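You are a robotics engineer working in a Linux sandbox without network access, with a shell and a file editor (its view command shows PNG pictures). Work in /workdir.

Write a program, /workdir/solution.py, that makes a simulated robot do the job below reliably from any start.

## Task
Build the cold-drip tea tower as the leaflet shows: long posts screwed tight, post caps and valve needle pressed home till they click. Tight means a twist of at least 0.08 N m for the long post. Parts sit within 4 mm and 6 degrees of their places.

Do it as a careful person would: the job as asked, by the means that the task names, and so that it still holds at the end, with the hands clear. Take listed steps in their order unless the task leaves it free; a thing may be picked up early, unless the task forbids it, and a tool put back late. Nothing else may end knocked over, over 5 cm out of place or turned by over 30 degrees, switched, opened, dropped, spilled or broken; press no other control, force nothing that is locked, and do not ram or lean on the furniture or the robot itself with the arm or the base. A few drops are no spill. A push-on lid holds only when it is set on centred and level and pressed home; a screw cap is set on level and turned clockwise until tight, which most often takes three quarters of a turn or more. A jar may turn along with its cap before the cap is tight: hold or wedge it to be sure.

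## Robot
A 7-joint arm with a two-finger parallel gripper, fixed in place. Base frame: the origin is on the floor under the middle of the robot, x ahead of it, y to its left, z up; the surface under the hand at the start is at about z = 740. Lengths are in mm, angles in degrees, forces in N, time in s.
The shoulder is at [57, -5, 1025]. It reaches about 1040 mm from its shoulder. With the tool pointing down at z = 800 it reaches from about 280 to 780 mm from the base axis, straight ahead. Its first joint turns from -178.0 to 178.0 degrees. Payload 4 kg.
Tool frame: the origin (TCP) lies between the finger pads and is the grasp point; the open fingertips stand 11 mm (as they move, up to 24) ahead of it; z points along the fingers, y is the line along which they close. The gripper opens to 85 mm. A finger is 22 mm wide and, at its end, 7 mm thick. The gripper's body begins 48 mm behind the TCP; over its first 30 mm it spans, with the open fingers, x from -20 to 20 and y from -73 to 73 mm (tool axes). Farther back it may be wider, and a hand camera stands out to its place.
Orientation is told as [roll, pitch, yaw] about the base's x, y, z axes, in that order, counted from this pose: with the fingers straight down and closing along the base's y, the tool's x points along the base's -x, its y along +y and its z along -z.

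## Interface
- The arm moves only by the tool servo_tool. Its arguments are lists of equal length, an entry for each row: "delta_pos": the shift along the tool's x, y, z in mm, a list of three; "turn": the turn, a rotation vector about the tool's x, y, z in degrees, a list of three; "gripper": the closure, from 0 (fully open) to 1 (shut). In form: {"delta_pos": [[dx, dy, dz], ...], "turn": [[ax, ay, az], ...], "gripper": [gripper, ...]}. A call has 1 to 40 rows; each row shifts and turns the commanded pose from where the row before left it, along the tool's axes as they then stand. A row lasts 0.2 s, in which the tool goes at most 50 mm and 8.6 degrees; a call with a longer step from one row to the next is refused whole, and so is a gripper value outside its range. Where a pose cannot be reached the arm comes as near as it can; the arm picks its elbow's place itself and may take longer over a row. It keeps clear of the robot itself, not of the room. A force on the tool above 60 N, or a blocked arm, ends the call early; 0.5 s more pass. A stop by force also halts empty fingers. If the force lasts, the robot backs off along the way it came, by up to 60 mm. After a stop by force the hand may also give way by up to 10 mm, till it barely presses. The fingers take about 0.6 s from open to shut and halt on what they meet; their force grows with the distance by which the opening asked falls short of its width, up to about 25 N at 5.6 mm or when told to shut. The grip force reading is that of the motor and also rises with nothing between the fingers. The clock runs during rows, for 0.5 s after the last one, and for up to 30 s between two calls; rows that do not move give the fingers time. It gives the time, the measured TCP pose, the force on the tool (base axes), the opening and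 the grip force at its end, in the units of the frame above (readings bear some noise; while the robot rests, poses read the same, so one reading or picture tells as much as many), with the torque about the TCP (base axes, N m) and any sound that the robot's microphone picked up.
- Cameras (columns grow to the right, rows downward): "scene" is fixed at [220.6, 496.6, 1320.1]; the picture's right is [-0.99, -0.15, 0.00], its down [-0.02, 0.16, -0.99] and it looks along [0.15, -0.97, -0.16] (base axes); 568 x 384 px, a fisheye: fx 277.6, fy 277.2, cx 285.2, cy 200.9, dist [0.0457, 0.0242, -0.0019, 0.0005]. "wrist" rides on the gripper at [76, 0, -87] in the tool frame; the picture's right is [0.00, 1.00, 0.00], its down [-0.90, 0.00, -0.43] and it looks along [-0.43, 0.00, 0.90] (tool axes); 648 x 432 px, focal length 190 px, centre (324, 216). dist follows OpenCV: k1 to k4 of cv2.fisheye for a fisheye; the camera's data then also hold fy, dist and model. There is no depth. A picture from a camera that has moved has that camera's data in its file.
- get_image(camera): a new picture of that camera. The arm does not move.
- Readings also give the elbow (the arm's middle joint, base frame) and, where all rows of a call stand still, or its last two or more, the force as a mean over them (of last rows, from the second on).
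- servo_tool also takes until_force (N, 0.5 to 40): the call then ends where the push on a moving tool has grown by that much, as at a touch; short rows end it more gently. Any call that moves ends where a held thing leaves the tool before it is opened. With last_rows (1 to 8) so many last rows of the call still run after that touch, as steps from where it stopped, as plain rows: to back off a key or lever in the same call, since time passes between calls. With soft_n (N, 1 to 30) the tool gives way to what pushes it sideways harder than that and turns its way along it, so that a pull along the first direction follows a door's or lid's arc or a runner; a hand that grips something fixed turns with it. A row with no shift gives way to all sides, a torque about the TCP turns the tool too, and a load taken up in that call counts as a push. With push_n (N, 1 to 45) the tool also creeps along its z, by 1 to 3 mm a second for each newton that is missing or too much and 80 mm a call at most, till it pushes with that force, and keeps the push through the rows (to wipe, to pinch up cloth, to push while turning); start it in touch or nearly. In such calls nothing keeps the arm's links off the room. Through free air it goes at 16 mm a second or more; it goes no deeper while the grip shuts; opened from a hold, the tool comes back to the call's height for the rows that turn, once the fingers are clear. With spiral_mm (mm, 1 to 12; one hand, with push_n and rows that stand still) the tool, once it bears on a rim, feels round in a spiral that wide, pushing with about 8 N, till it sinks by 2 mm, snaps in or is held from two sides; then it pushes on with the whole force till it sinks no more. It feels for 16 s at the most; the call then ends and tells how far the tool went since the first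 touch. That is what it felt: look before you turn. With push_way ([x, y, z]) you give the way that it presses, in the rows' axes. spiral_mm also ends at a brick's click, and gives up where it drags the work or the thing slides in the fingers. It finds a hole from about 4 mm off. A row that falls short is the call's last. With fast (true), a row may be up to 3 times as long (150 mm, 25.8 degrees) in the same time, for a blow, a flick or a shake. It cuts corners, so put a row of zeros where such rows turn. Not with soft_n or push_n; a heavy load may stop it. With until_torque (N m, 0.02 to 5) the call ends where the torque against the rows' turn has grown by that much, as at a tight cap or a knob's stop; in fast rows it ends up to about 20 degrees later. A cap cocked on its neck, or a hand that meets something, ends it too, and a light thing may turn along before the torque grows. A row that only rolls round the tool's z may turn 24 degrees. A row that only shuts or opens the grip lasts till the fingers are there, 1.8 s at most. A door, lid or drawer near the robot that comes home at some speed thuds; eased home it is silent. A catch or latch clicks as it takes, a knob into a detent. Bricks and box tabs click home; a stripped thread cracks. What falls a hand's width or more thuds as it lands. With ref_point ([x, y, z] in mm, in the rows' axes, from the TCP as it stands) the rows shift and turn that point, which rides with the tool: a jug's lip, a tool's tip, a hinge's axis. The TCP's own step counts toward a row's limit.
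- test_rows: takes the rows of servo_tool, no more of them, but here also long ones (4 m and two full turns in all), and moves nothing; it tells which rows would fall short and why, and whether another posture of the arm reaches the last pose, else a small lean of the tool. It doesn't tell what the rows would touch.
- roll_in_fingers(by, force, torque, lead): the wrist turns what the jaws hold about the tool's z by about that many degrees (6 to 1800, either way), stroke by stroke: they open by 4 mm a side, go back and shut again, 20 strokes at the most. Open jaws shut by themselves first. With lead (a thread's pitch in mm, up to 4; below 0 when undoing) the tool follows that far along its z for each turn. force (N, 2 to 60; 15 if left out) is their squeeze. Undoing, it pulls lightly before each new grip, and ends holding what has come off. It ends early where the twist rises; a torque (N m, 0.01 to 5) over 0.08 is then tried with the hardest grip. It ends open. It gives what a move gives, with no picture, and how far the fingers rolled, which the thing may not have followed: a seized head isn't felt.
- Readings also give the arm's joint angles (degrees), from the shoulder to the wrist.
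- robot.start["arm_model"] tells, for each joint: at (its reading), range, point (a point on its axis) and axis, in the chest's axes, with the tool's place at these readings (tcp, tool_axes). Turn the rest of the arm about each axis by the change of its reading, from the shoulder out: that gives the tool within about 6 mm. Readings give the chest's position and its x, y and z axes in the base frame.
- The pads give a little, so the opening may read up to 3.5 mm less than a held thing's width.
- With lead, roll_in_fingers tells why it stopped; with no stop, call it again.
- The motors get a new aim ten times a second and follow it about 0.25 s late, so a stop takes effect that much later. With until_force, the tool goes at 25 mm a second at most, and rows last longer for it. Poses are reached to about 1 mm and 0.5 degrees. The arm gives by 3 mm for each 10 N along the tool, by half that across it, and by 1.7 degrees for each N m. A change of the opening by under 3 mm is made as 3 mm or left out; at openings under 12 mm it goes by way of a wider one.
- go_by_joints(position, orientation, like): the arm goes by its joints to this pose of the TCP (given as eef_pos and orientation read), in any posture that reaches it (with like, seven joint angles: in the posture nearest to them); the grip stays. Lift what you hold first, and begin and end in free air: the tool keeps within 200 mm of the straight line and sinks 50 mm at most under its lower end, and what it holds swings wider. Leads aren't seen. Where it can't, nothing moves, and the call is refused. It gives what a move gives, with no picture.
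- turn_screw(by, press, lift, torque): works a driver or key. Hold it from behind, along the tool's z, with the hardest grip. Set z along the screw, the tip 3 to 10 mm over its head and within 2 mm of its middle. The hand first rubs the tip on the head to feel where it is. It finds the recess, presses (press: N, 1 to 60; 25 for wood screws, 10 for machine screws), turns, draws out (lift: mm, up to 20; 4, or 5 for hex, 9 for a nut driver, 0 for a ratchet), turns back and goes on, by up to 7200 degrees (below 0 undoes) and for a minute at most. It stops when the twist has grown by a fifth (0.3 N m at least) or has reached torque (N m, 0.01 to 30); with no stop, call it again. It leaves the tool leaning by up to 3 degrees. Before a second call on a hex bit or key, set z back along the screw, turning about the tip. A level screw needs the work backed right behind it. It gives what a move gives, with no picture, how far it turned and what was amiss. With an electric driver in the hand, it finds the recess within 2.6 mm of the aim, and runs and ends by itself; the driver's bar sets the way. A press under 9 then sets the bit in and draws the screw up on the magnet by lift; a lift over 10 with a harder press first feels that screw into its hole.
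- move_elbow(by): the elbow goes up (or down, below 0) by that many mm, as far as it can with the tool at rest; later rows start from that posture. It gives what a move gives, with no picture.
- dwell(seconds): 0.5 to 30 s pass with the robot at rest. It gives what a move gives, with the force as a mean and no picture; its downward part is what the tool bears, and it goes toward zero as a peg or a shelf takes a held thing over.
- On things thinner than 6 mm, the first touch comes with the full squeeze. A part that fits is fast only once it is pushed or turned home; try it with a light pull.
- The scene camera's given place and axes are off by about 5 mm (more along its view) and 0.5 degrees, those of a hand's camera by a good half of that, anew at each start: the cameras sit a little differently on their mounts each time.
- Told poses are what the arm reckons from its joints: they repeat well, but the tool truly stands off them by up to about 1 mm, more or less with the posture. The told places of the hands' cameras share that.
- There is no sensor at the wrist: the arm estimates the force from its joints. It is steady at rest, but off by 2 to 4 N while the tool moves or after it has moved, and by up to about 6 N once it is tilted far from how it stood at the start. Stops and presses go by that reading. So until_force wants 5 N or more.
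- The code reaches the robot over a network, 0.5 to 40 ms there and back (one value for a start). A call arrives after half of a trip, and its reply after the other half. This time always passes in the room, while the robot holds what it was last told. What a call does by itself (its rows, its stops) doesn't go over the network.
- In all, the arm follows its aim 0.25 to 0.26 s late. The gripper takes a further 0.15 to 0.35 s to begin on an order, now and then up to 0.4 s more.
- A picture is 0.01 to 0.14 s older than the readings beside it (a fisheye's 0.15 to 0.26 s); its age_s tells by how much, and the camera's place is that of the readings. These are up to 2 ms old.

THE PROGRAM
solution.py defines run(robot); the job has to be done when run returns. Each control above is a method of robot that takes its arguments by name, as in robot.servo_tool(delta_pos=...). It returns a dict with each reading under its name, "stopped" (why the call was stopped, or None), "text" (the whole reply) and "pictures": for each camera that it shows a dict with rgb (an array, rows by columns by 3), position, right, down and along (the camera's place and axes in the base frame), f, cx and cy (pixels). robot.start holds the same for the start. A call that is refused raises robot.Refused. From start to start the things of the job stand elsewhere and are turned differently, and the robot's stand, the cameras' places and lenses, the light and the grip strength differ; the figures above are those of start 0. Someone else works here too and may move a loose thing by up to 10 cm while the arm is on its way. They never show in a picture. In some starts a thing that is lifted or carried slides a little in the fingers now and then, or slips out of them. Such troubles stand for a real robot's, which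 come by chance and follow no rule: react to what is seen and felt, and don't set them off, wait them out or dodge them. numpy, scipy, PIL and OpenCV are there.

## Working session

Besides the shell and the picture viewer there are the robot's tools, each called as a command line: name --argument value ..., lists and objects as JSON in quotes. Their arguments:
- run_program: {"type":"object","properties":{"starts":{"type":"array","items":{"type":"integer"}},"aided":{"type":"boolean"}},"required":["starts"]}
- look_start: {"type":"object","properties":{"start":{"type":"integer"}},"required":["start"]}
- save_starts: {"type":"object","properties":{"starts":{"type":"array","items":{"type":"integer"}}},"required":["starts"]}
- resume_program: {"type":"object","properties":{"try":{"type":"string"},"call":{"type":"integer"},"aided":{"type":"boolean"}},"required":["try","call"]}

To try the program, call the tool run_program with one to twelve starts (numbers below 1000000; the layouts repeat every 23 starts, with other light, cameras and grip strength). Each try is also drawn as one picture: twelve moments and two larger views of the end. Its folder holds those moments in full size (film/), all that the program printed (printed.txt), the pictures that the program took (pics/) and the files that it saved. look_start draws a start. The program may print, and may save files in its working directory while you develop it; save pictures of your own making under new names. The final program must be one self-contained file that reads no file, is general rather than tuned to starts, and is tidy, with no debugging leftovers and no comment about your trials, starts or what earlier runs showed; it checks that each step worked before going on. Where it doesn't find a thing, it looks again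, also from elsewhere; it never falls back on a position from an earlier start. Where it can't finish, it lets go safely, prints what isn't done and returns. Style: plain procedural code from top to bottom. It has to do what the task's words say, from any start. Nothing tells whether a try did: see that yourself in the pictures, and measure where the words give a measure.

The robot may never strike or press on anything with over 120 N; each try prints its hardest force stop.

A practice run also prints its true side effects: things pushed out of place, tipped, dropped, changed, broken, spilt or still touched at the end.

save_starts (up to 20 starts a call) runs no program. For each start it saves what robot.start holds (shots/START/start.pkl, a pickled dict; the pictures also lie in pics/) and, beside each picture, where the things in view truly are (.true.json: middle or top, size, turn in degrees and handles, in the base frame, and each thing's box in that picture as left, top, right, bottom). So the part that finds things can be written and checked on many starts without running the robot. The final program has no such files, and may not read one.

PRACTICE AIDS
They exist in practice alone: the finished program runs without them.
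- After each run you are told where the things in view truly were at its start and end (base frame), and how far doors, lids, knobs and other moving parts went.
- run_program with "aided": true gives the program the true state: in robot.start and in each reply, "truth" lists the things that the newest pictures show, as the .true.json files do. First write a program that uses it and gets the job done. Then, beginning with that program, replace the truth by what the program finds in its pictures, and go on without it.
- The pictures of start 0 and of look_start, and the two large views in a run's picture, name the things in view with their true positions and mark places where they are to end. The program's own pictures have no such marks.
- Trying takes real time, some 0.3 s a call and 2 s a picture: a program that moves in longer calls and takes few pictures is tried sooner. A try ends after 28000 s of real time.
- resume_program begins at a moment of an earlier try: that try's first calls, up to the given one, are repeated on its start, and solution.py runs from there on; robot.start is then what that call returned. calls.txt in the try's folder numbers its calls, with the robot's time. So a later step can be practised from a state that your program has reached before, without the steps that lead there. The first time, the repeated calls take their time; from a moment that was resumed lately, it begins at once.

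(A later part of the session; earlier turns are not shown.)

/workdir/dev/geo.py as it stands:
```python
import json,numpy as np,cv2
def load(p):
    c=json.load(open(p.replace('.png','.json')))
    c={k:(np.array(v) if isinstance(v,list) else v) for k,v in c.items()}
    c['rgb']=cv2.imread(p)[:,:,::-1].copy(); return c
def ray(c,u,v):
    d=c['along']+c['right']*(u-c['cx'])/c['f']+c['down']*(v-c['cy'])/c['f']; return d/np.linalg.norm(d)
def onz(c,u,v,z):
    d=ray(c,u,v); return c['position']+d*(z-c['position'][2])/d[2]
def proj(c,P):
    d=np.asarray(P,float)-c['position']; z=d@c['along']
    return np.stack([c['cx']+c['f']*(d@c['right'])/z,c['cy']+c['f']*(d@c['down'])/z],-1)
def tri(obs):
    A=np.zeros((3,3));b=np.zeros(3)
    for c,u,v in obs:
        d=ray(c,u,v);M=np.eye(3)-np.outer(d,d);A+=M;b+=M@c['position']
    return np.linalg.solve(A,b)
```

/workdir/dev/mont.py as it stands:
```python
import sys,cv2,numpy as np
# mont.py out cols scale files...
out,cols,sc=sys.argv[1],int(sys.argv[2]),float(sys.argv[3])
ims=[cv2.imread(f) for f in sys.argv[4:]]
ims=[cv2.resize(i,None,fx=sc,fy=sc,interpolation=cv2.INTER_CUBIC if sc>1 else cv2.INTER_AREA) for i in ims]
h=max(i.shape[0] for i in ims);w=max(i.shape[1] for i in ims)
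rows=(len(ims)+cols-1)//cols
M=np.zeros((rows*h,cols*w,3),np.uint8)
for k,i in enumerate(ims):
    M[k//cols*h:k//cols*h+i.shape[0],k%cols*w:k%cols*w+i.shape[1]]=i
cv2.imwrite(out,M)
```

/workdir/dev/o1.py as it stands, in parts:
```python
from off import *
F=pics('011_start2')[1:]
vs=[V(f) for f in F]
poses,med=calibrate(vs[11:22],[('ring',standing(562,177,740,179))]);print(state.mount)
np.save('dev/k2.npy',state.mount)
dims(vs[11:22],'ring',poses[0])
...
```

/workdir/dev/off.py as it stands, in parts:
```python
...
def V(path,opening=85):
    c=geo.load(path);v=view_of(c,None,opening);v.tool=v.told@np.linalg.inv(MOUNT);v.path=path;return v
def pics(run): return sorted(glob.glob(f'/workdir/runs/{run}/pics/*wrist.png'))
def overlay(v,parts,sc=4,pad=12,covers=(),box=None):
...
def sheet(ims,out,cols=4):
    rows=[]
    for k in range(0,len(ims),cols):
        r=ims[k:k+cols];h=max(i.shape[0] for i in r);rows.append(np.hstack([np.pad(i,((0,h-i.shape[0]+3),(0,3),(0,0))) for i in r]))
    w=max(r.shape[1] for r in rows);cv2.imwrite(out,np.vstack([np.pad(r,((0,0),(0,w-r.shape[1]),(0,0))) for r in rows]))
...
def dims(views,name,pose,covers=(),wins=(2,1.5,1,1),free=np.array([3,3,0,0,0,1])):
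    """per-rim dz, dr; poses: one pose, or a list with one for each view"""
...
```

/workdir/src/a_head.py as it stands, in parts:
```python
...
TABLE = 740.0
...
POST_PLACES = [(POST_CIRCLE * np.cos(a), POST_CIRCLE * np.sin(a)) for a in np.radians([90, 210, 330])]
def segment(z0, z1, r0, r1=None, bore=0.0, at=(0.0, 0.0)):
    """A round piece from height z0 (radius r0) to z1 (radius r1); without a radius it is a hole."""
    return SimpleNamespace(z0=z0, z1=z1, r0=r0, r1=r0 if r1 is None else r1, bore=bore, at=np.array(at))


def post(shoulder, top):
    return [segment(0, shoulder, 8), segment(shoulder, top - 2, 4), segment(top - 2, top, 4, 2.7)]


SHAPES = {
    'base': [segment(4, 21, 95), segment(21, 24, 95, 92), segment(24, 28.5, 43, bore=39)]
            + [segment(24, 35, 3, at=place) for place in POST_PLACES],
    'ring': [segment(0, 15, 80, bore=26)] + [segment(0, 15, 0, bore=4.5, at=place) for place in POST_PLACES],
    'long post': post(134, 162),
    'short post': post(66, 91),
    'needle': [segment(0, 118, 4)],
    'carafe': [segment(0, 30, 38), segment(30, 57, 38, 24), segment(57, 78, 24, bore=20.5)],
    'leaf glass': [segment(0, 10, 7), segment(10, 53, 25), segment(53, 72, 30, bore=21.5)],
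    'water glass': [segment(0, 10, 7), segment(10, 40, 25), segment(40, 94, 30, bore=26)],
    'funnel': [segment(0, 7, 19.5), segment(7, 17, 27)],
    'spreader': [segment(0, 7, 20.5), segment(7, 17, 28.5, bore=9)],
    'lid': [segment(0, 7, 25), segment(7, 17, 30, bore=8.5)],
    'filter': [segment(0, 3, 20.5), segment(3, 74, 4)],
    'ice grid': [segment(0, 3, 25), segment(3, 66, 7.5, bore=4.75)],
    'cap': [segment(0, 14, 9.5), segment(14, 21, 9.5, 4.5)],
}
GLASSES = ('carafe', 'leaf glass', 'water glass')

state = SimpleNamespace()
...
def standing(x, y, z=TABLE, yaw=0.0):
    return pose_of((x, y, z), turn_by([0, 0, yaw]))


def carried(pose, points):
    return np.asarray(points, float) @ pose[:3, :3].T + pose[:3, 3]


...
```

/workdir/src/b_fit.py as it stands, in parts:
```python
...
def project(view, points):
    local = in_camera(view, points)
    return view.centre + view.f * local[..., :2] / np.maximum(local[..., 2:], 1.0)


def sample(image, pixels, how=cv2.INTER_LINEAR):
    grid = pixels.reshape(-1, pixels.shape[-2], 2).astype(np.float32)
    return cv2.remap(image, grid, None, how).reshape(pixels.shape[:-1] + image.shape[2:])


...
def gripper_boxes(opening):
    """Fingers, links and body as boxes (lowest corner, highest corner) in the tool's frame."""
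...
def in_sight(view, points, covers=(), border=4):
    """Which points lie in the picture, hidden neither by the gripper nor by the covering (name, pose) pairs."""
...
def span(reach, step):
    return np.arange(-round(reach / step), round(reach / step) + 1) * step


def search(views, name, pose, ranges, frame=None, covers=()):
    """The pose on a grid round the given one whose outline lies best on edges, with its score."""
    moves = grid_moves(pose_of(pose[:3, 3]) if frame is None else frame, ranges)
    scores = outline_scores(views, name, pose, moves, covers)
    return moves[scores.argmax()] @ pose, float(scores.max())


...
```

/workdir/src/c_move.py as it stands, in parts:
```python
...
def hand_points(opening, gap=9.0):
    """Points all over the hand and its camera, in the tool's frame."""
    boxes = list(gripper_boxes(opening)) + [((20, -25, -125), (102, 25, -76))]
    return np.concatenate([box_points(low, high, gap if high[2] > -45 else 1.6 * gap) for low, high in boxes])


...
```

View /workdir/runs/014_start40/film.png

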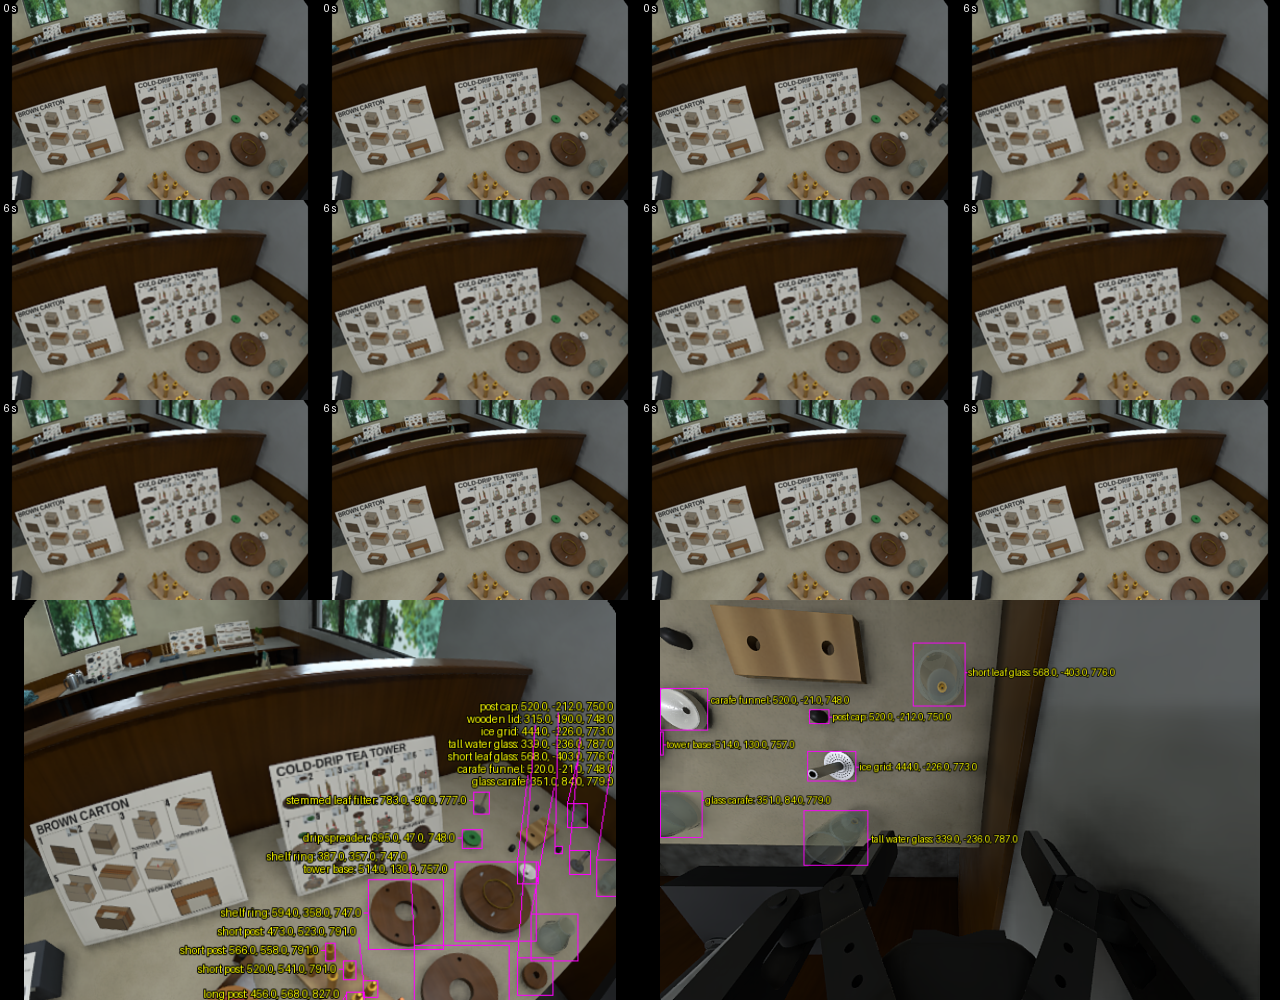

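```bash
cd /workdir && cat runs/014_start40/calls.txt | cut -c1-400; python - <<'E'
import pickle,numpy as np
for s in range(26):
    d=pickle.load(open(f'shots/{s}/start.pkl','rb'));print(s,d['eef_pos'],d['joint angles'],np.round(d['pictures']['scene']['position']),d['chest position'])
E
```

```text
1 5.8 s servo_tool
0 [432.5, -300.0, 985.2] [-30.8, 25.9, 12.7, 84.8, -6.0, 70.1, -135.7] [ 221.  497. 1320.] [0.0, -0.1, 1024.8]
1 [456.9, -50.0, 1070.5] [47.4, 33.3, 92.6, 89.4, -33.3, 91.9, -135.5] [  51.  497. 1320.] [-0.0, 0.1, 1024.9]
2 [476.4, 261.0, 1032.1] [19.4, 27.5, -20.7, 75.0, 9.5, 79.2, 140.3] [  52. -500. 1318.] [-0.1, -0.0, 1024.8]
3 [327.7, 332.7, 990.6] [51.3, 19.1, 0.5, 93.9, -0.2, 67.0, 129.3] [ 401. -500. 1477.] [-0.0, 0.2, 1024.9]
4 [435.1, -233.3, 1078.1] [-4.8, 20.1, 40.1, 79.9, -12.8, 84.6, -135.6] [ 398.  648. 1478.] [-0.2, 0.0, 1024.9]
5 [517.6, -165.7, 989.1] [5.5, 30.2, 41.6, 83.4, -20.3, 74.1, -142.2] [  53. -499. 1320.] [0.0, 0.0, 1024.8]
6 [495.9, 221.3, 992.2] [5.3, 31.4, -35.7, 80.3, 18.4, 74.2, 137.9] [ 222. -498. 1319.] [-0.0, 0.0, 1025.0]
7 [510.0, -188.2, 1030.9] [2.1, 28.3, 41.2, 77.7, -18.5, 80.7, -141.3] [ 223. -498. 1480.] [-0.0, 0.1, 1024.8]
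8 [246.3, 368.8, 1031.6] [63.2, 15.5, 0.2, 91.0, 0.0, 73.6, 117.0] [ 400.  497. 1320.] [-0.0, 0.1, 1024.8]
9 [497.0, -220.4, 1006.6] [-4.3, 28.7, 36.7, 80.5, -17.2, 76.3, -138.4] [ 403.  649. 1319.] [0.2, 0.0, 1024.9]
10 [419.3, 319.3, 1081.0] [41.6, 23.3, 0.3, 70.4, -0.1, 86.2, 138.7] [ 402.  647. 1321.] [0.0, -0.1, 1024.8]
11 [504.5, 41.2, 1081.7] [-32.8, 31.9, -67.5, 76.0, 29.2, 90.5, 149.0] [ 402.  498. 1318.] [0.0, -0.2, 1025.0]
12 [442.3, 125.5, 1072.4] [-25.6, 24.1, -65.2, 85.6, 21.9, 84.3, 140.1] [ 402. -500. 1478.] [-0.0, 0.1, 1024.6]
13 [477.7, -119.3, 1000.1] [18.1, 24.0, 49.8, 92.7, -19.0, 72.2, -144.8] [ 222.  648. 1478.] [0.1, 0.0, 1024.8]
14 [449.3, -100.0, 1043.7] [11.1, 14.4, 33.2, 92.4, -8.0, 75.6, -156.6] [ 220.  498. 1318.] [0.0, -0.1, 1024.7]
15 [540.5, 54.7, 1010.4] [-24.0, 35.1, -53.9, 78.9, 28.2, 79.9, 150.4] [  52. -499. 1317.] [0.1, -0.1, 1024.9]
16 [402.7, 191.4, 1023.0] [1.0, 16.6, -36.7, 95.0, 10.4, 71.9, 140.4] [ 222. -500. 1478.] [0.0, -0.0, 1024.8]
17 [204.6, 411.7, 1033.7] [70.1, 18.4, -0.6, 86.5, 0.2, 75.1, 109.3] [ 222.  648. 1318.] [-0.2, -0.1, 1024.8]
18 [358.1, -321.1, 1029.3] [-46.8, 18.7, 0.7, 86.8, -0.2, 74.5, -132.1] [ 400. -499. 1317.] [-0.0, -0.2, 1024.8]
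19 [333.8, 321.6, 1044.0] [49.2, 16.2, -0.2, 87.7, 0.0, 76.1, 130.6] [ 402.  647. 1320.] [-0.1, 0.1, 1024.9]
20 [457.4, 133.9, 1028.3] [-16.7, 24.0, -51.5, 89.3, 19.2, 76.1, 143.0] [  53.  650. 1319.] [0.0, -0.1, 1024.8]
21 [411.3, 118.6, 1063.5] [-21.0, 14.1, -49.8, 92.5, 10.9, 78.6, 149.9] [ 402.  648. 1319.] [-0.1, 0.2, 1024.8]
22 [372.9, 356.9, 992.6] [43.9, 25.3, -7.2, 84.1, 3.2, 70.7, 128.5] [  50. -497. 1319.] [0.0, 0.0, 1024.7]
23 [452.3, -83.3, 1087.7] [1.9, 12.1, 18.0, 85.4, -3.8, 82.9, -163.6] [ 220. -497. 1319.] [0.2, -0.1, 1024.7]
24 [355.3, 268.4, 1025.6] [35.8, 14.1, -8.0, 94.2, 2.1, 71.8, 135.7] [ 402.  647. 1320.] [0.1, -0.0, 1024.8]
25 [457.6, 44.0, 1088.3] [-30.7, 18.4, -51.2, 83.8, 14.3, 84.5, 159.5] [ 398. -498. 1478.] [-0.0, -0.1, 1024.8]
```

```bash
cd /workdir && cat >> dev/off.py <<'E'
NAMES={'tower base':'base','shelf ring':'ring','glass carafe':'carafe','carafe funnel':'funnel','short leaf glass':'leaf glass','tall water glass':'water glass','stemmed leaf filter':'filter','drip spreader':'spreader','ice grid':'ice grid','wooden lid':'lid','post cap':'cap','long post':'long post','short post':'short post','glass holder':'holder'}
def truth_of(run):
    t=pickle.load(open(f'/workdir/runs/{run}/truth.pkl','rb'))+json.load(open(f'/workdir/shots/{int(run.split("start")[1])%23}/pics/000_wrist.true.json'))['things']+json.load(open(f'/workdir/shots/{int(run.split("start")[1])%23}/pics/000_scene.true.json'))['things']
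    out=[]
    for x in t:
        n=NAMES.get(x['name'])
        if n and not any(o.name==n and np.linalg.norm(o.c-x['centre'])<5 for o in out):
            out.append(SimpleNamespace(name=n,c=np.array(x['centre']),tilt=x['tilt'],yaw=x['yaw'],pose=standing(*x['centre'][:2],x['foot_top_z'][0],x['yaw'])))
    return out
SURVEYS=[os.path.basename(r) for r in sorted(glob.glob('/workdir/runs/014_*')) if os.path.exists(r+'/truth.pkl')]
E
cat > dev/s1.py <<'E'
exec(open('/workdir/dev/off.py').read())
import matplotlib
E
python -c "import matplotlib" ; cat > dev/s1.py <<'E'
exec(open('/workdir/dev/off.py').read())
ims=[]
xs=np.arange(1200,150,-4.);ys=np.arange(900,-850,-4.)
G=np.stack([*np.meshgrid(xs,ys,indexing='ij'),np.full((len(xs),len(ys)),TABLE)],-1)
for run in SURVEYS:
    st=[]
    for p in pics(run):
        v=V(p);ok=in_sight(v,G.reshape(-1,3)).reshape(G.shape[:2])
        c=sample(v.image,project(v,G));c[~ok]=np.nan;st.append(c)
    st=np.array(st);m=np.nan_to_num(np.nanmedian(st,0))
    cen=st[:,100:200,150:300].reshape(len(st),-1,3)
    print(run,np.nanmedian(cen,1)[:,1].round(0),np.nanmedian(cen.reshape(-1,3),0))
    ims.append(np.clip(m[...,::-1]*1.3,0,255).astype(np.uint8))
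sheet(ims,'v/a.png',3)
E
python dev/s1.py 2>&1 | grep -v Warn
```

```text
  st=np.array(st);m=np.nan_to_num(np.nanmedian(st,0))
014_start23 [107. 107. 102.  95.  96. 115. 106. 101. 103. 119. 115. 122. 104. 108.] [112.98 106.42  89.97]
014_start24 [105. 117. 107. 106. 101.  95. 116. 109. 101. 116. 114. 103. 102. 105.] [116.47 107.07  86.73]
014_start26 [135. 125. 128. 140. 125. 127. 132. 139. 128. 131. 148. 115. 142. 129.] [138.91 131.54 109.74]
014_start27 [108. 109.  91.  97.  73. 112. 120. 102. 107. 119. 124. 119. 113. 125.] [122.25 110.49  92.4 ]
014_start28 [125. 143. 128. 109. 125. 125. 116. 132. 120. 140. 142. 129. 118. 130.] [135.31 125.08 101.72]
014_start31 [117. 115. 112. 106. 105. 116. 132. 122. 113. 115. 119. 122. 120. 118.] [123.22 117.86 101.26]
014_start32 [114. 110.  94.  97. 108. 111. 115. 104. 116. 107. 116. 120. 104. 112.] [127.25 108.66  84.02]
014_start33 [112. 122. 128. 133. 123.  85. 115. 120. 118. 120. 129. 111. 115. 118.] [133.74 118.39  96.84]
014_start34 [112. 122.  98. 113. 109. 116. 112. 110. 120. 120. 123. 114. 104. 109.] [118.41 112.45  97.94]
014_start39 [115. 129. 103. 110.  93. 107. 123. 117. 112. 114. 116. 121. 113. 120.] [124.29 115.17  99.85]
014_start41 [ 70.  72.  73.  76.  78.  63.  87.  93.  92.  97. 101.  89.  94.  97.] [96.54 88.43 74.38]Traceback (most recent call last):
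  File "<string>", line 1, in <module>
    import matplotlib
ModuleNotFoundError: No module named 'matplotlib'
```

View /workdir/v/a.png

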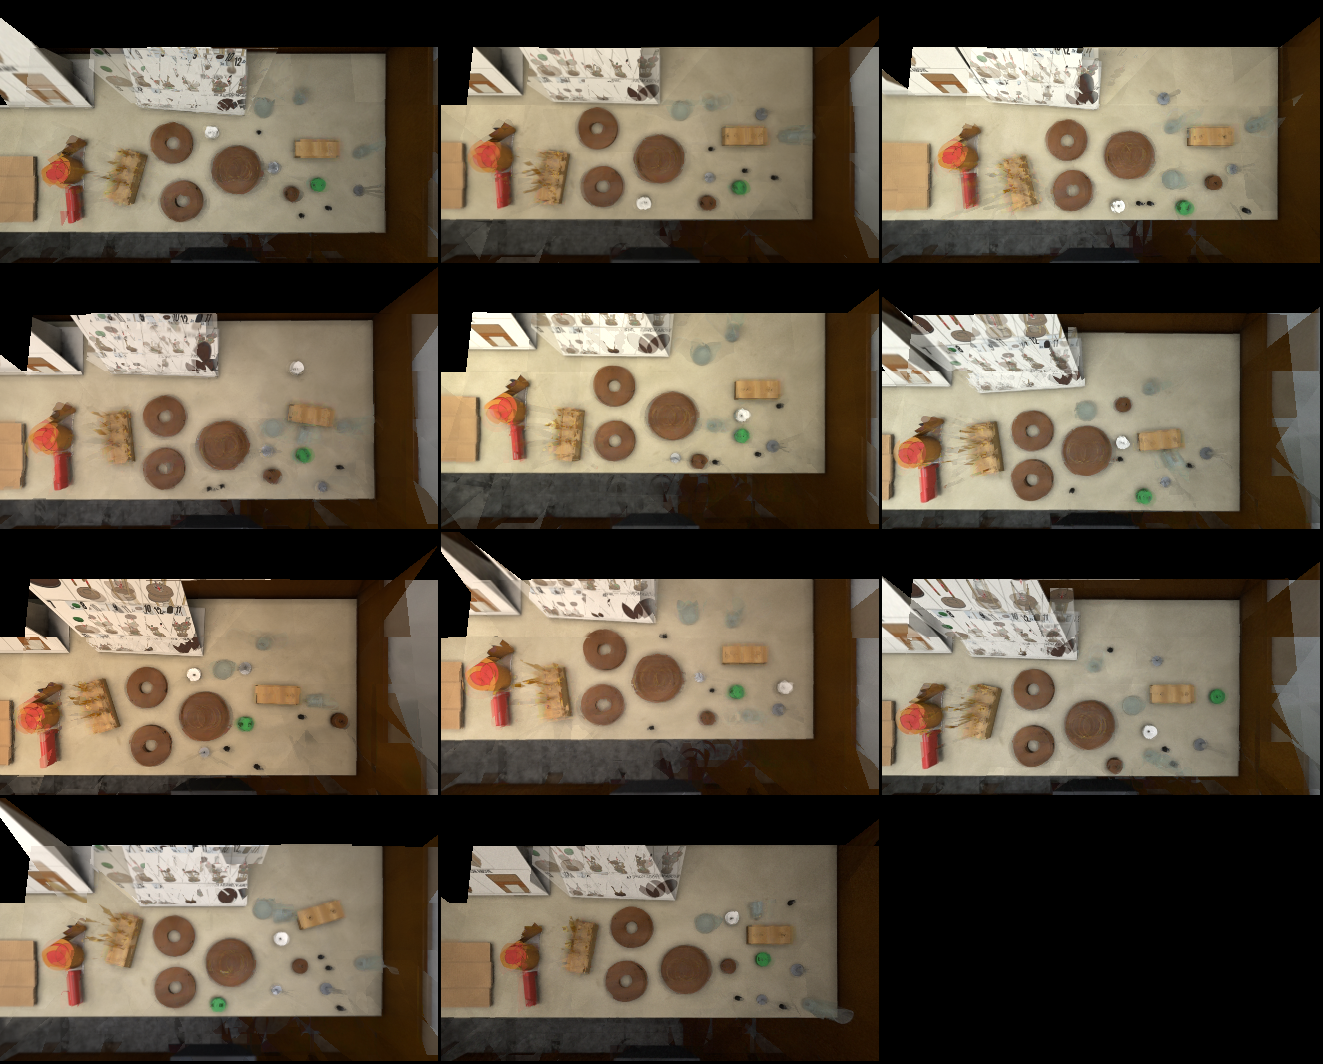

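```bash
cd /workdir && cat > dev/s2.py <<'E'
exec(open('/workdir/dev/off.py').read())
xs=np.arange(850,330,-8.);ys=np.arange(400,-450,-8.)
G=np.stack([*np.meshgrid(xs,ys,indexing='ij'),np.full((len(xs),len(ys)),TABLE)],-1).reshape(-1,3)
def feat(im):
    L=np.log(im+4);return np.stack([L[...,0]-L[...,1],L[...,2]-L[...,1],L.mean(-1)],-1)
from scipy.stats import mode
out={}
for run in SURVEYS:
    T=truth_of(run);tabs=[]
    for p in pics(run):
        v=V(p);ok=in_sight(v,G);F=feat(v.image);c=sample(F,project(v,G[ok])[None])[0]
        m=np.median(c,0)
        for s in (.1,.05,.03,.03):
            w=np.linalg.norm((c-m)*[1,1,.15],axis=1)<s; m=np.median(c[w],0)
        tabs.append(np.r_[m,w.mean()])
        out.setdefault('table',[]).append((c-m)[np.linalg.norm((c-m)*[1,1,.15],axis=1)<.08][::10])
        for t in T:
            if t.tilt>5: continue
            sh=SHAPES[t.name];P=[]
            for s in sh:
                if s.r0:
                    a=np.linspace(0,6.28,24)
                    if s.r0>12 and t.name not in GLASSES and s.z1>=sh[0].z1 and (t.name not in('funnel','lid','spreader') or s.z1>10): P.append(np.c_[s.at+(s.r1*.75 if not s.bore else (s.r1+s.bore)/2)*np.c_[np.cos(a),np.sin(a)],np.full(24,s.z1)])
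                    elif t.name in GLASSES or s.r0>6: P.append(np.c_[np.tile(s.at,(24,1)),np.linspace(s.z0,s.z1,24)])
            P=carried(t.pose,np.concatenate(P));ok=in_sight(v,P)
            if ok.any() and np.linalg.norm(v.camera[:2,3]-t.c[:2])<330: out.setdefault(t.name,[]).append(sample(F,project(v,P[ok])[None])[0]-m)
    tabs=np.array(tabs);print(run,'table',tabs.mean(0),tabs.std(0))
for k,a in out.items():
    a=np.concatenate(a);print(k.ljust(12),*[' | '+' '.join('%5.2f'%x for x in np.percentile(a[:,i],[3,20,50,80,97])) for i in range(3)])
E
python dev/s2.py
```

```text
014_start23 table [ 0.05 -0.16  4.76  0.47] [0.   0.   0.06 0.07]
014_start24 table [ 0.08 -0.2   4.74  0.56] [0.   0.   0.05 0.08]
014_start26 table [ 0.05 -0.18  4.95  0.5 ] [0.   0.   0.04 0.05]
014_start27 table [ 0.1  -0.18  4.8   0.5 ] [0.   0.   0.07 0.06]
014_start28 table [ 0.07 -0.21  4.94  0.47] [0.   0.   0.08 0.06]
014_start31 table [ 0.04 -0.14  4.82  0.48] [0.   0.   0.06 0.08]
014_start32 table [ 0.15 -0.24  4.74  0.47] [0.   0.   0.06 0.08]
014_start33 table [ 0.11 -0.19  4.87  0.51] [0.   0.   0.04 0.05]
014_start34 table [ 0.05 -0.13  4.76  0.49] [0.   0.   0.06 0.09]
014_start39 table [ 0.07 -0.15  4.85  0.54] [0.   0.   0.05 0.08]
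014_start41 table [ 0.09 -0.17  4.63  0.47] [0.   0.   0.06 0.05]
table         | -0.02 -0.01 -0.00  0.01  0.02  | -0.02 -0.01  0.00  0.01  0.03  | -0.33 -0.14 -0.02  0.06  0.18
base          |  0.04  0.15  0.21  0.28  0.34  | -0.79 -0.49 -0.18 -0.02  0.09  | -1.06 -0.77 -0.61 -0.31  0.15
ring          |  0.09  0.16  0.24  0.28  0.33  | -0.29 -0.19 -0.11 -0.00  0.08  | -0.85 -0.71 -0.58 -0.42 -0.22
funnel        | -0.06 -0.05 -0.05 -0.03  0.00  |  0.03  0.09  0.12  0.14  0.15  | -0.91 -0.40  0.26  0.46  0.66
spreader      | -0.94 -0.78 -0.61 -0.36 -0.06  | -0.68 -0.43 -0.32 -0.16  0.01  | -1.79 -0.86 -0.60 -0.36 -0.10
ice grid      | -0.11 -0.08 -0.06 -0.03  0.01  | -0.01  0.06  0.15  0.18  0.21  | -1.23 -0.53 -0.36  0.09  0.65
lid           |  0.00  0.08  0.22  0.30  0.37  | -0.38 -0.23 -0.09  0.02  0.08  | -1.45 -0.96 -0.82 -0.64 -0.29
cap           | -0.10 -0.06 -0.04 -0.01  0.03  | -0.05  0.05  0.15  0.18  0.21  | -1.78 -1.45 -1.12 -0.81 -0.54
leaf glass    | -0.13 -0.09 -0.06  0.00  0.16  | -0.66 -0.05  0.02  0.07  0.12  | -0.69 -0.38 -0.20 -0.04  0.25
filter        | -0.10 -0.08 -0.07 -0.06 -0.02  |  0.05  0.15  0.17  0.19  0.21  | -0.60 -0.28 -0.02  0.29  0.66
short post    |  0.11  0.18  0.30  0.37  0.42  | -1.81 -1.40 -1.00 -0.60 -0.17  | -1.38 -1.10 -0.88 -0.30  0.08
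long post     |  0.17  0.26  0.36  0.41  0.45  | -1.99 -1.66 -1.28 -0.78 -0.21  | -1.43 -1.23 -1.10 -0.85 -0.29
carafe        | -0.13 -0.11 -0.09 -0.06 -0.04  | -0.01  0.03  0.07  0.09  0.14  | -0.28 -0.18 -0.11  0.01  0.33
water glass   | -0.13 -0.11 -0.08 -0.04  0.11  | -0.33 -0.00  0.05  0.09  0.11  | -0.59 -0.42 -0.29 -0.16 -0.00
```

```bash
cd /workdir && for r in runs/014_*; do python -c "
import json;d=json.load(open('$r/pics/000_scene.json'));print('$r',[round(x) for x in d['position']])"; done; python dev/mont.py v/a.png 3 0.9 runs/014_start{24,26,27,28,31,33}/pics/000_scene.png
```

```text
runs/014_start23 [220, -497, 1319]
runs/014_start24 [402, 647, 1320]
runs/014_start26 [52, -500, 1478]
runs/014_start27 [399, 647, 1320]
runs/014_start28 [403, 649, 1479]
runs/014_start31 [220, 649, 1478]
runs/014_start32 [402, 647, 1320]
runs/014_start33 [403, 498, 1320]
runs/014_start34 [53, 500, 1319]
runs/014_start39 [221, 648, 1478]
runs/014_start40 [402, 649, 1318]
runs/014_start41 [53, -500, 1319]
```

View /workdir/v/a.png

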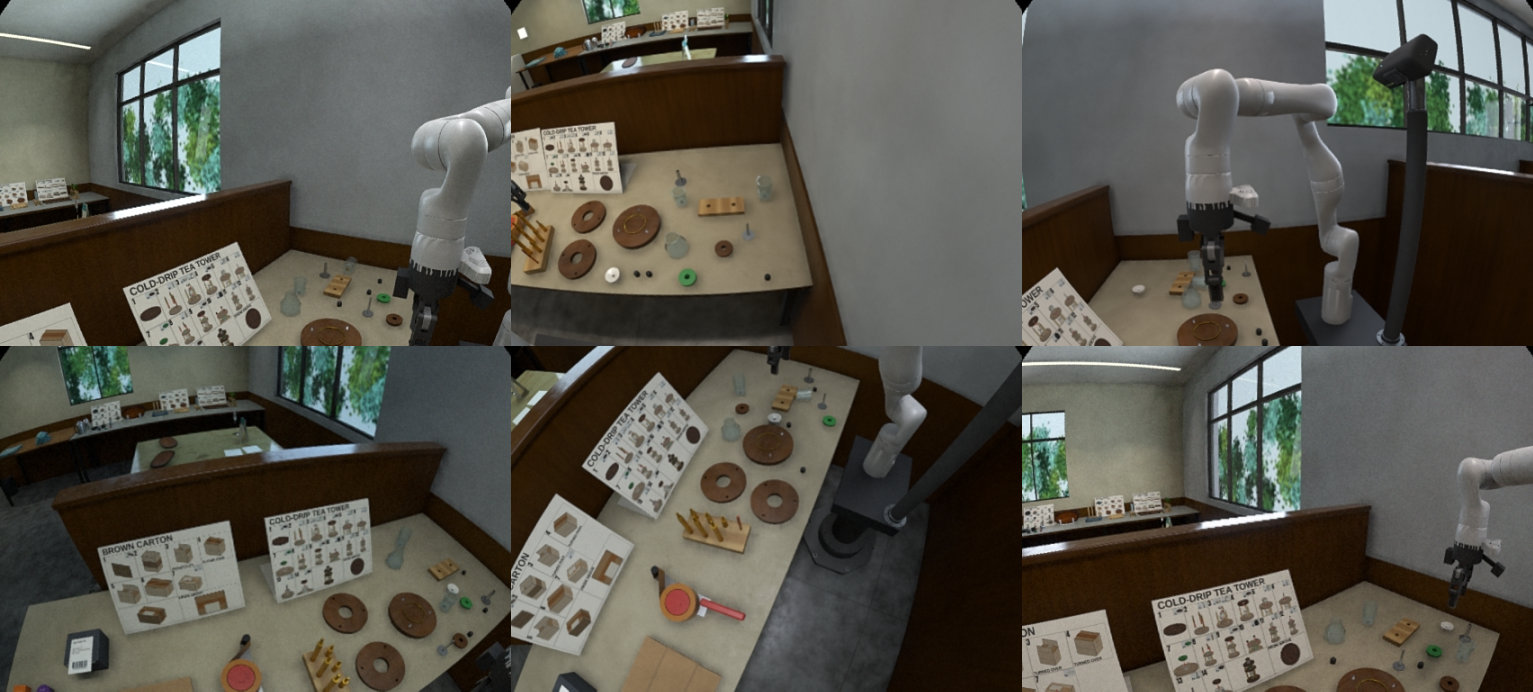

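```bash
cd /workdir && cat dev/o1.py && python - <<'E'
s=open('src/a_head.py').read()
a=s.index("SHAPES = {");b=s.index("GLASSES =")
s=s[:a]+'''SHAPES = {
    'base': [segment(3, 21, 95), segment(21, 24, 95, 92.5), segment(24, 27.5, 43, bore=39.4)]
            + [segment(24, 34.6, 2.9, at=place) for place in POST_PLACES],
    'ring': [segment(0, 15, 80, bore=25.9)] + [segment(0, 15, 0, bore=4.4, at=place) for place in POST_PLACES],
    'long post': post(134, 162),
    'short post': post(66, 91),
    'needle': [segment(0, 118, 4)],
    'carafe': [segment(0, 30, 38), segment(30, 57, 38, 24), segment(57, 76.7, 24, bore=20.5)],
    'leaf glass': [segment(0, 9, 6.8), segment(9, 53, 24.7), segment(53, 71, 30, bore=21.5)],
    'water glass': [segment(0, 9, 6.8), segment(9, 40, 24.7), segment(40, 93, 30, bore=26)],
    'funnel': [segment(0, 5, 19.5), segment(5, 16.5, 27)],
    'spreader': [segment(0, 7, 20.5), segment(7, 16.1, 28.4, bore=9)],
    'lid': [segment(0, 4.5, 25), segment(4.5, 16.3, 29.8, bore=8.5)],
    'filter': [segment(0, 2, 20.7), segment(2, 73.5, 4)],
    'ice grid': [segment(0, 2, 25), segment(2, 65.5, 7.5, bore=4.75)],
    'cap': [segment(0, 13, 9.5), segment(13, 17, 9.5, 8), segment(17, 20, 8, 4)],
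}
'''+s[b:]
open('src/a_head.py','w').write(s)
s=open('src/c_move.py').read()
s=s.replace("""    boxes = list(gripper_boxes(opening)) + [((20, -25, -125), (102, 25, -76))]
""","""    boxes = list(gripper_boxes(opening)) + [((20, -25, -125), (102, 25, -76)), ((-68, -22, -145), (-30, 22, -90)),
                                            ((30, -46, -200), (85, 46, -150))]
""")
open('src/c_move.py','w').write(s)
E
cat > dev/o2.py <<'E'
exec(open('/workdir/dev/off.py').read())
state.mount=np.load('dev/k2.npy')
P=pics('011_start2')[1:]
ims=[]
def go(name,idx,x,y,yaw=0):
    vs=[V(P[i]) for i in idx]
    p,s=search(vs,name,standing(x,y,740,yaw),{0:span(3,1),1:span(3,1)})
    p=dims(vs,name,p);return [overlay(v,[(name,p)],sc=250) for v in vs[:3]]
ims+=go('base',[0,4,8,1,2,3,5,6,7,9,10],400,-91,180)
for k,(n,x,y) in enumerate((('carafe',577,-74),('leaf glass',700,-158),('funnel',567,-246),('lid',330,-272),('cap',348,-354),('spreader',337,-432),('filter',304,-518))):
    ims+=go(n,range(22+3*k,25+3*k),x,y)
sheet(ims,'v/a.png',6)
E
python dev/o2.py
```

```text
from off import *
F=pics('011_start2')[1:]
vs=[V(f) for f in F]
poses,med=calibrate(vs[11:22],[('ring',standing(562,177,740,179))]);print(state.mount)
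np.save('dev/k2.npy',state.mount)
dims(vs[11:22],'ring',poses[0])
b=dims(vs[:11],'base',standing(400,-91,740,180))
ims=[overlay(vs[1],[('base',b)],500)]
for k,(n,x,y) in enumerate((('carafe',577,-74),('leaf glass',700,-158),('funnel',567,-246),('lid',330,-272),('cap',348,-354),('spreader',337,-432),('filter',304,-518))):
    p=dims(vs[22+3*k:25+3*k],n,standing(x,y))
    ims+= [overlay(v,[(n,p)],250) for v in vs[22+3*k:25+3*k]]
sheet(ims[1:],'v/a.png',9)
base [ 400.58  -90.79  740.     -0.     -0.   -179.97]
   ('limb', 24, 2.9) n 744 good 0.31 z 24.00 r 2.66 sd [1.28 0.04]
   ('rim', 3, 95) n 26 good 0.78 z 3.06 r 94.38 sd [1.28 0.12]
   ('rim', 21, 95) n 1413 good 0.76 z 22.64 r 94.39 sd [0.08 0.04]
   ('rim', 24, 2.9) n 361 good 0.48 z 24.71 r 2.81 sd [0.18 0.06]
   ('rim', 24, 39.4) n 1467 good 0.31 z 23.13 r 40.09 sd [0.11 0.04]
   ('rim', 24, 43) n 462 good 0.58 z 27.46 r 42.92 sd [0.49 0.03]
   ('rim', 24, 92.5) n 1649 good 0.43 z 25.43 r 92.24 sd [0.08 0.04]
   ('rim', 27.5, 39.4) n 1760 good 0.53 z 27.51 r 39.84 sd [0.08 0.02]
   ('rim', 27.5, 43) n 1760 good 0.78 z 29.58 r 42.96 sd [0.06 0.02]
   ('rim', 34.6, 2.9) n 610 good 0.65 z 35.36 r 2.05 sd [0.08 0.03]
carafe [577.45 -73.69 740.    -0.    -0.     0.  ]
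   ('limb', 0, 38) n 132 good 0.58 z -0.00 r 38.00 sd [1.28 0.07]
   ('limb', 30, 38) n 120 good 0.50 z 30.37 r 38.72 sd [1.14 0.59]
   ('limb', 57, 24) n 88 good 0.73 z 57.00 r 24.14 sd [1.28 0.06]
   ('rim', 0, 38) n 480 good 0.38 z 0.92 r 37.55 sd [0.17 0.06]
   ('rim', 30, 38) n 480 good 0.45 z 31.20 r 38.14 sd [0.23 0.06]
   ('rim', 57, 20.5) n 445 good 0.38 z 57.49 r 20.36 sd [0.25 0.06]
   ('rim', 57, 24) n 480 good 0.30 z 55.50 r 24.10 sd [0.25 0.06]
   ('rim', 76.7, 20.5) n 445 good 0.60 z 78.18 r 20.34 sd [0.07 0.03]
   ('rim', 76.7, 24) n 480 good 0.55 z 78.25 r 23.93 sd [0.08 0.03]
leaf glass [ 700.52 -158.43  740.      0.     -0.     -0.  ]
   ('limb', 0, 6.8) n 62 good 0.33 z 0.00 r 6.71 sd [1.28 0.15]
   ('limb', 9, 24.7) n 198 good 0.41 z 9.00 r 24.63 sd [1.28 0.07]
   ('limb', 53, 30) n 82 good 0.42 z 53.00 r 29.40 sd [1.28 0.08]
   ('rim', 0, 6.8) n 149 good 0.32 z 0.28 r 6.36 sd [0.45 0.1 ]
   ('rim', 9, 6.8) n 149 good 0.32 z 8.86 r 6.84 sd [0.41 0.09]
   ('rim', 9, 24.7) n 480 good 0.36 z 10.20 r 24.23 sd [0.16 0.05]
   ('rim', 53, 21.5) n 464 good 0.17 z 53.32 r 21.98 sd [0.21 0.06]
   ('rim', 53, 24.7) n 480 good 0.51 z 54.81 r 24.97 sd [0.09 0.04]
   ('rim', 53, 30) n 480 good 0.47 z 54.76 r 29.61 sd [0.1  0.04]
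   ('rim', 71, 21.5) n 464 good 0.41 z 71.93 r 21.46 sd [0.08 0.04]
   ('rim', 71, 30) n 480 good 0.35 z 71.71 r 29.76 sd [0.09 0.04]
funnel [ 567.96 -245.64  740.      0.     -0.      0.  ]
   ('limb', 5, 27) n 60 good 0.63 z 5.00 r 26.67 sd [1.28 0.08]
   ('rim', 5, 27) n 138 good 0.78 z 6.77 r 26.72 sd [0.29 0.1 ]
   ('rim', 16.5, 27) n 480 good 0.68 z 16.37 r 26.94 sd [0.07 0.03]
lid [ 330.1  -271.98  740.     -0.     -0.      0.  ]
   ('limb', 4.5, 29.8) n 62 good 0.48 z 4.50 r 29.69 sd [1.28 0.09]
   ('rim', 4.5, 8.5) n 108 good 0.35 z 3.49 r 8.56 sd [0.3  0.12]
   ('rim', 4.5, 29.8) n 134 good 0.59 z 5.85 r 29.44 sd [0.37 0.13]
   ('rim', 16.3, 8.5) n 220 good 0.73 z 17.30 r 8.31 sd [0.1  0.04]
   ('rim', 16.3, 29.8) n 480 good 0.70 z 16.15 r 29.93 sd [0.07 0.03]
cap [ 348.22 -353.41  740.     -0.      0.      0.  ]
   ('limb', 0, 9.5) n 108 good 0.57 z 0.00 r 9.30 sd [1.28 0.06]
   ('rim', 0, 9.5) n 113 good 0.78 z -0.50 r 9.03 sd [0.26 0.08]
   ('rim', 13, 9.5) n 198 good 0.50 z 12.11 r 9.48 sd [0.23 0.05]
   ('rim', 17, 8) n 205 good 0.31 z 15.78 r 8.07 sd [0.15 0.08]
   ('rim', 20, 4) n 102 good 0.28 z 20.93 r 4.17 sd [0.22 0.1 ]
spreader [ 337.81 -432.13  740.     -0.     -0.      0.  ]
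   ('limb', 7, 28.4) n 46 good 0.51 z 7.00 r 28.24 sd [1.28 0.1 ]
   ('rim', 7, 9) n 128 good 0.29 z 7.60 r 9.06 sd [0.32 0.11]
   ('rim', 7, 28.4) n 136 good 0.62 z 7.21 r 28.36 sd [0.33 0.11]
   ('rim', 16.1, 9) n 233 good 0.85 z 17.46 r 8.73 sd [0.09 0.03]
   ('rim', 16.1, 28.4) n 480 good 0.59 z 16.12 r 28.40 sd [0.07 0.03]
filter [ 304.09 -517.26  740.     -0.      0.      0.  ]
   ('limb', 2, 4) n 498 good 0.59 z 2.00 r 3.93 sd [1.28 0.03]
   ('rim', 0, 20.7) n 204 good 0.45 z 2.00 r 20.81 sd [0.42 0.07]
   ('rim', 2, 4) n 47 good 0.57 z 2.70 r 3.82 sd [0.85 0.14]
   ('rim', 2, 20.7) n 429 good 0.69 z 4.42 r 20.63 sd [0.19 0.04]
   ('rim', 73.5, 4) n 86 good 0.50 z 73.19 r 3.83 sd [0.22 0.08]
```

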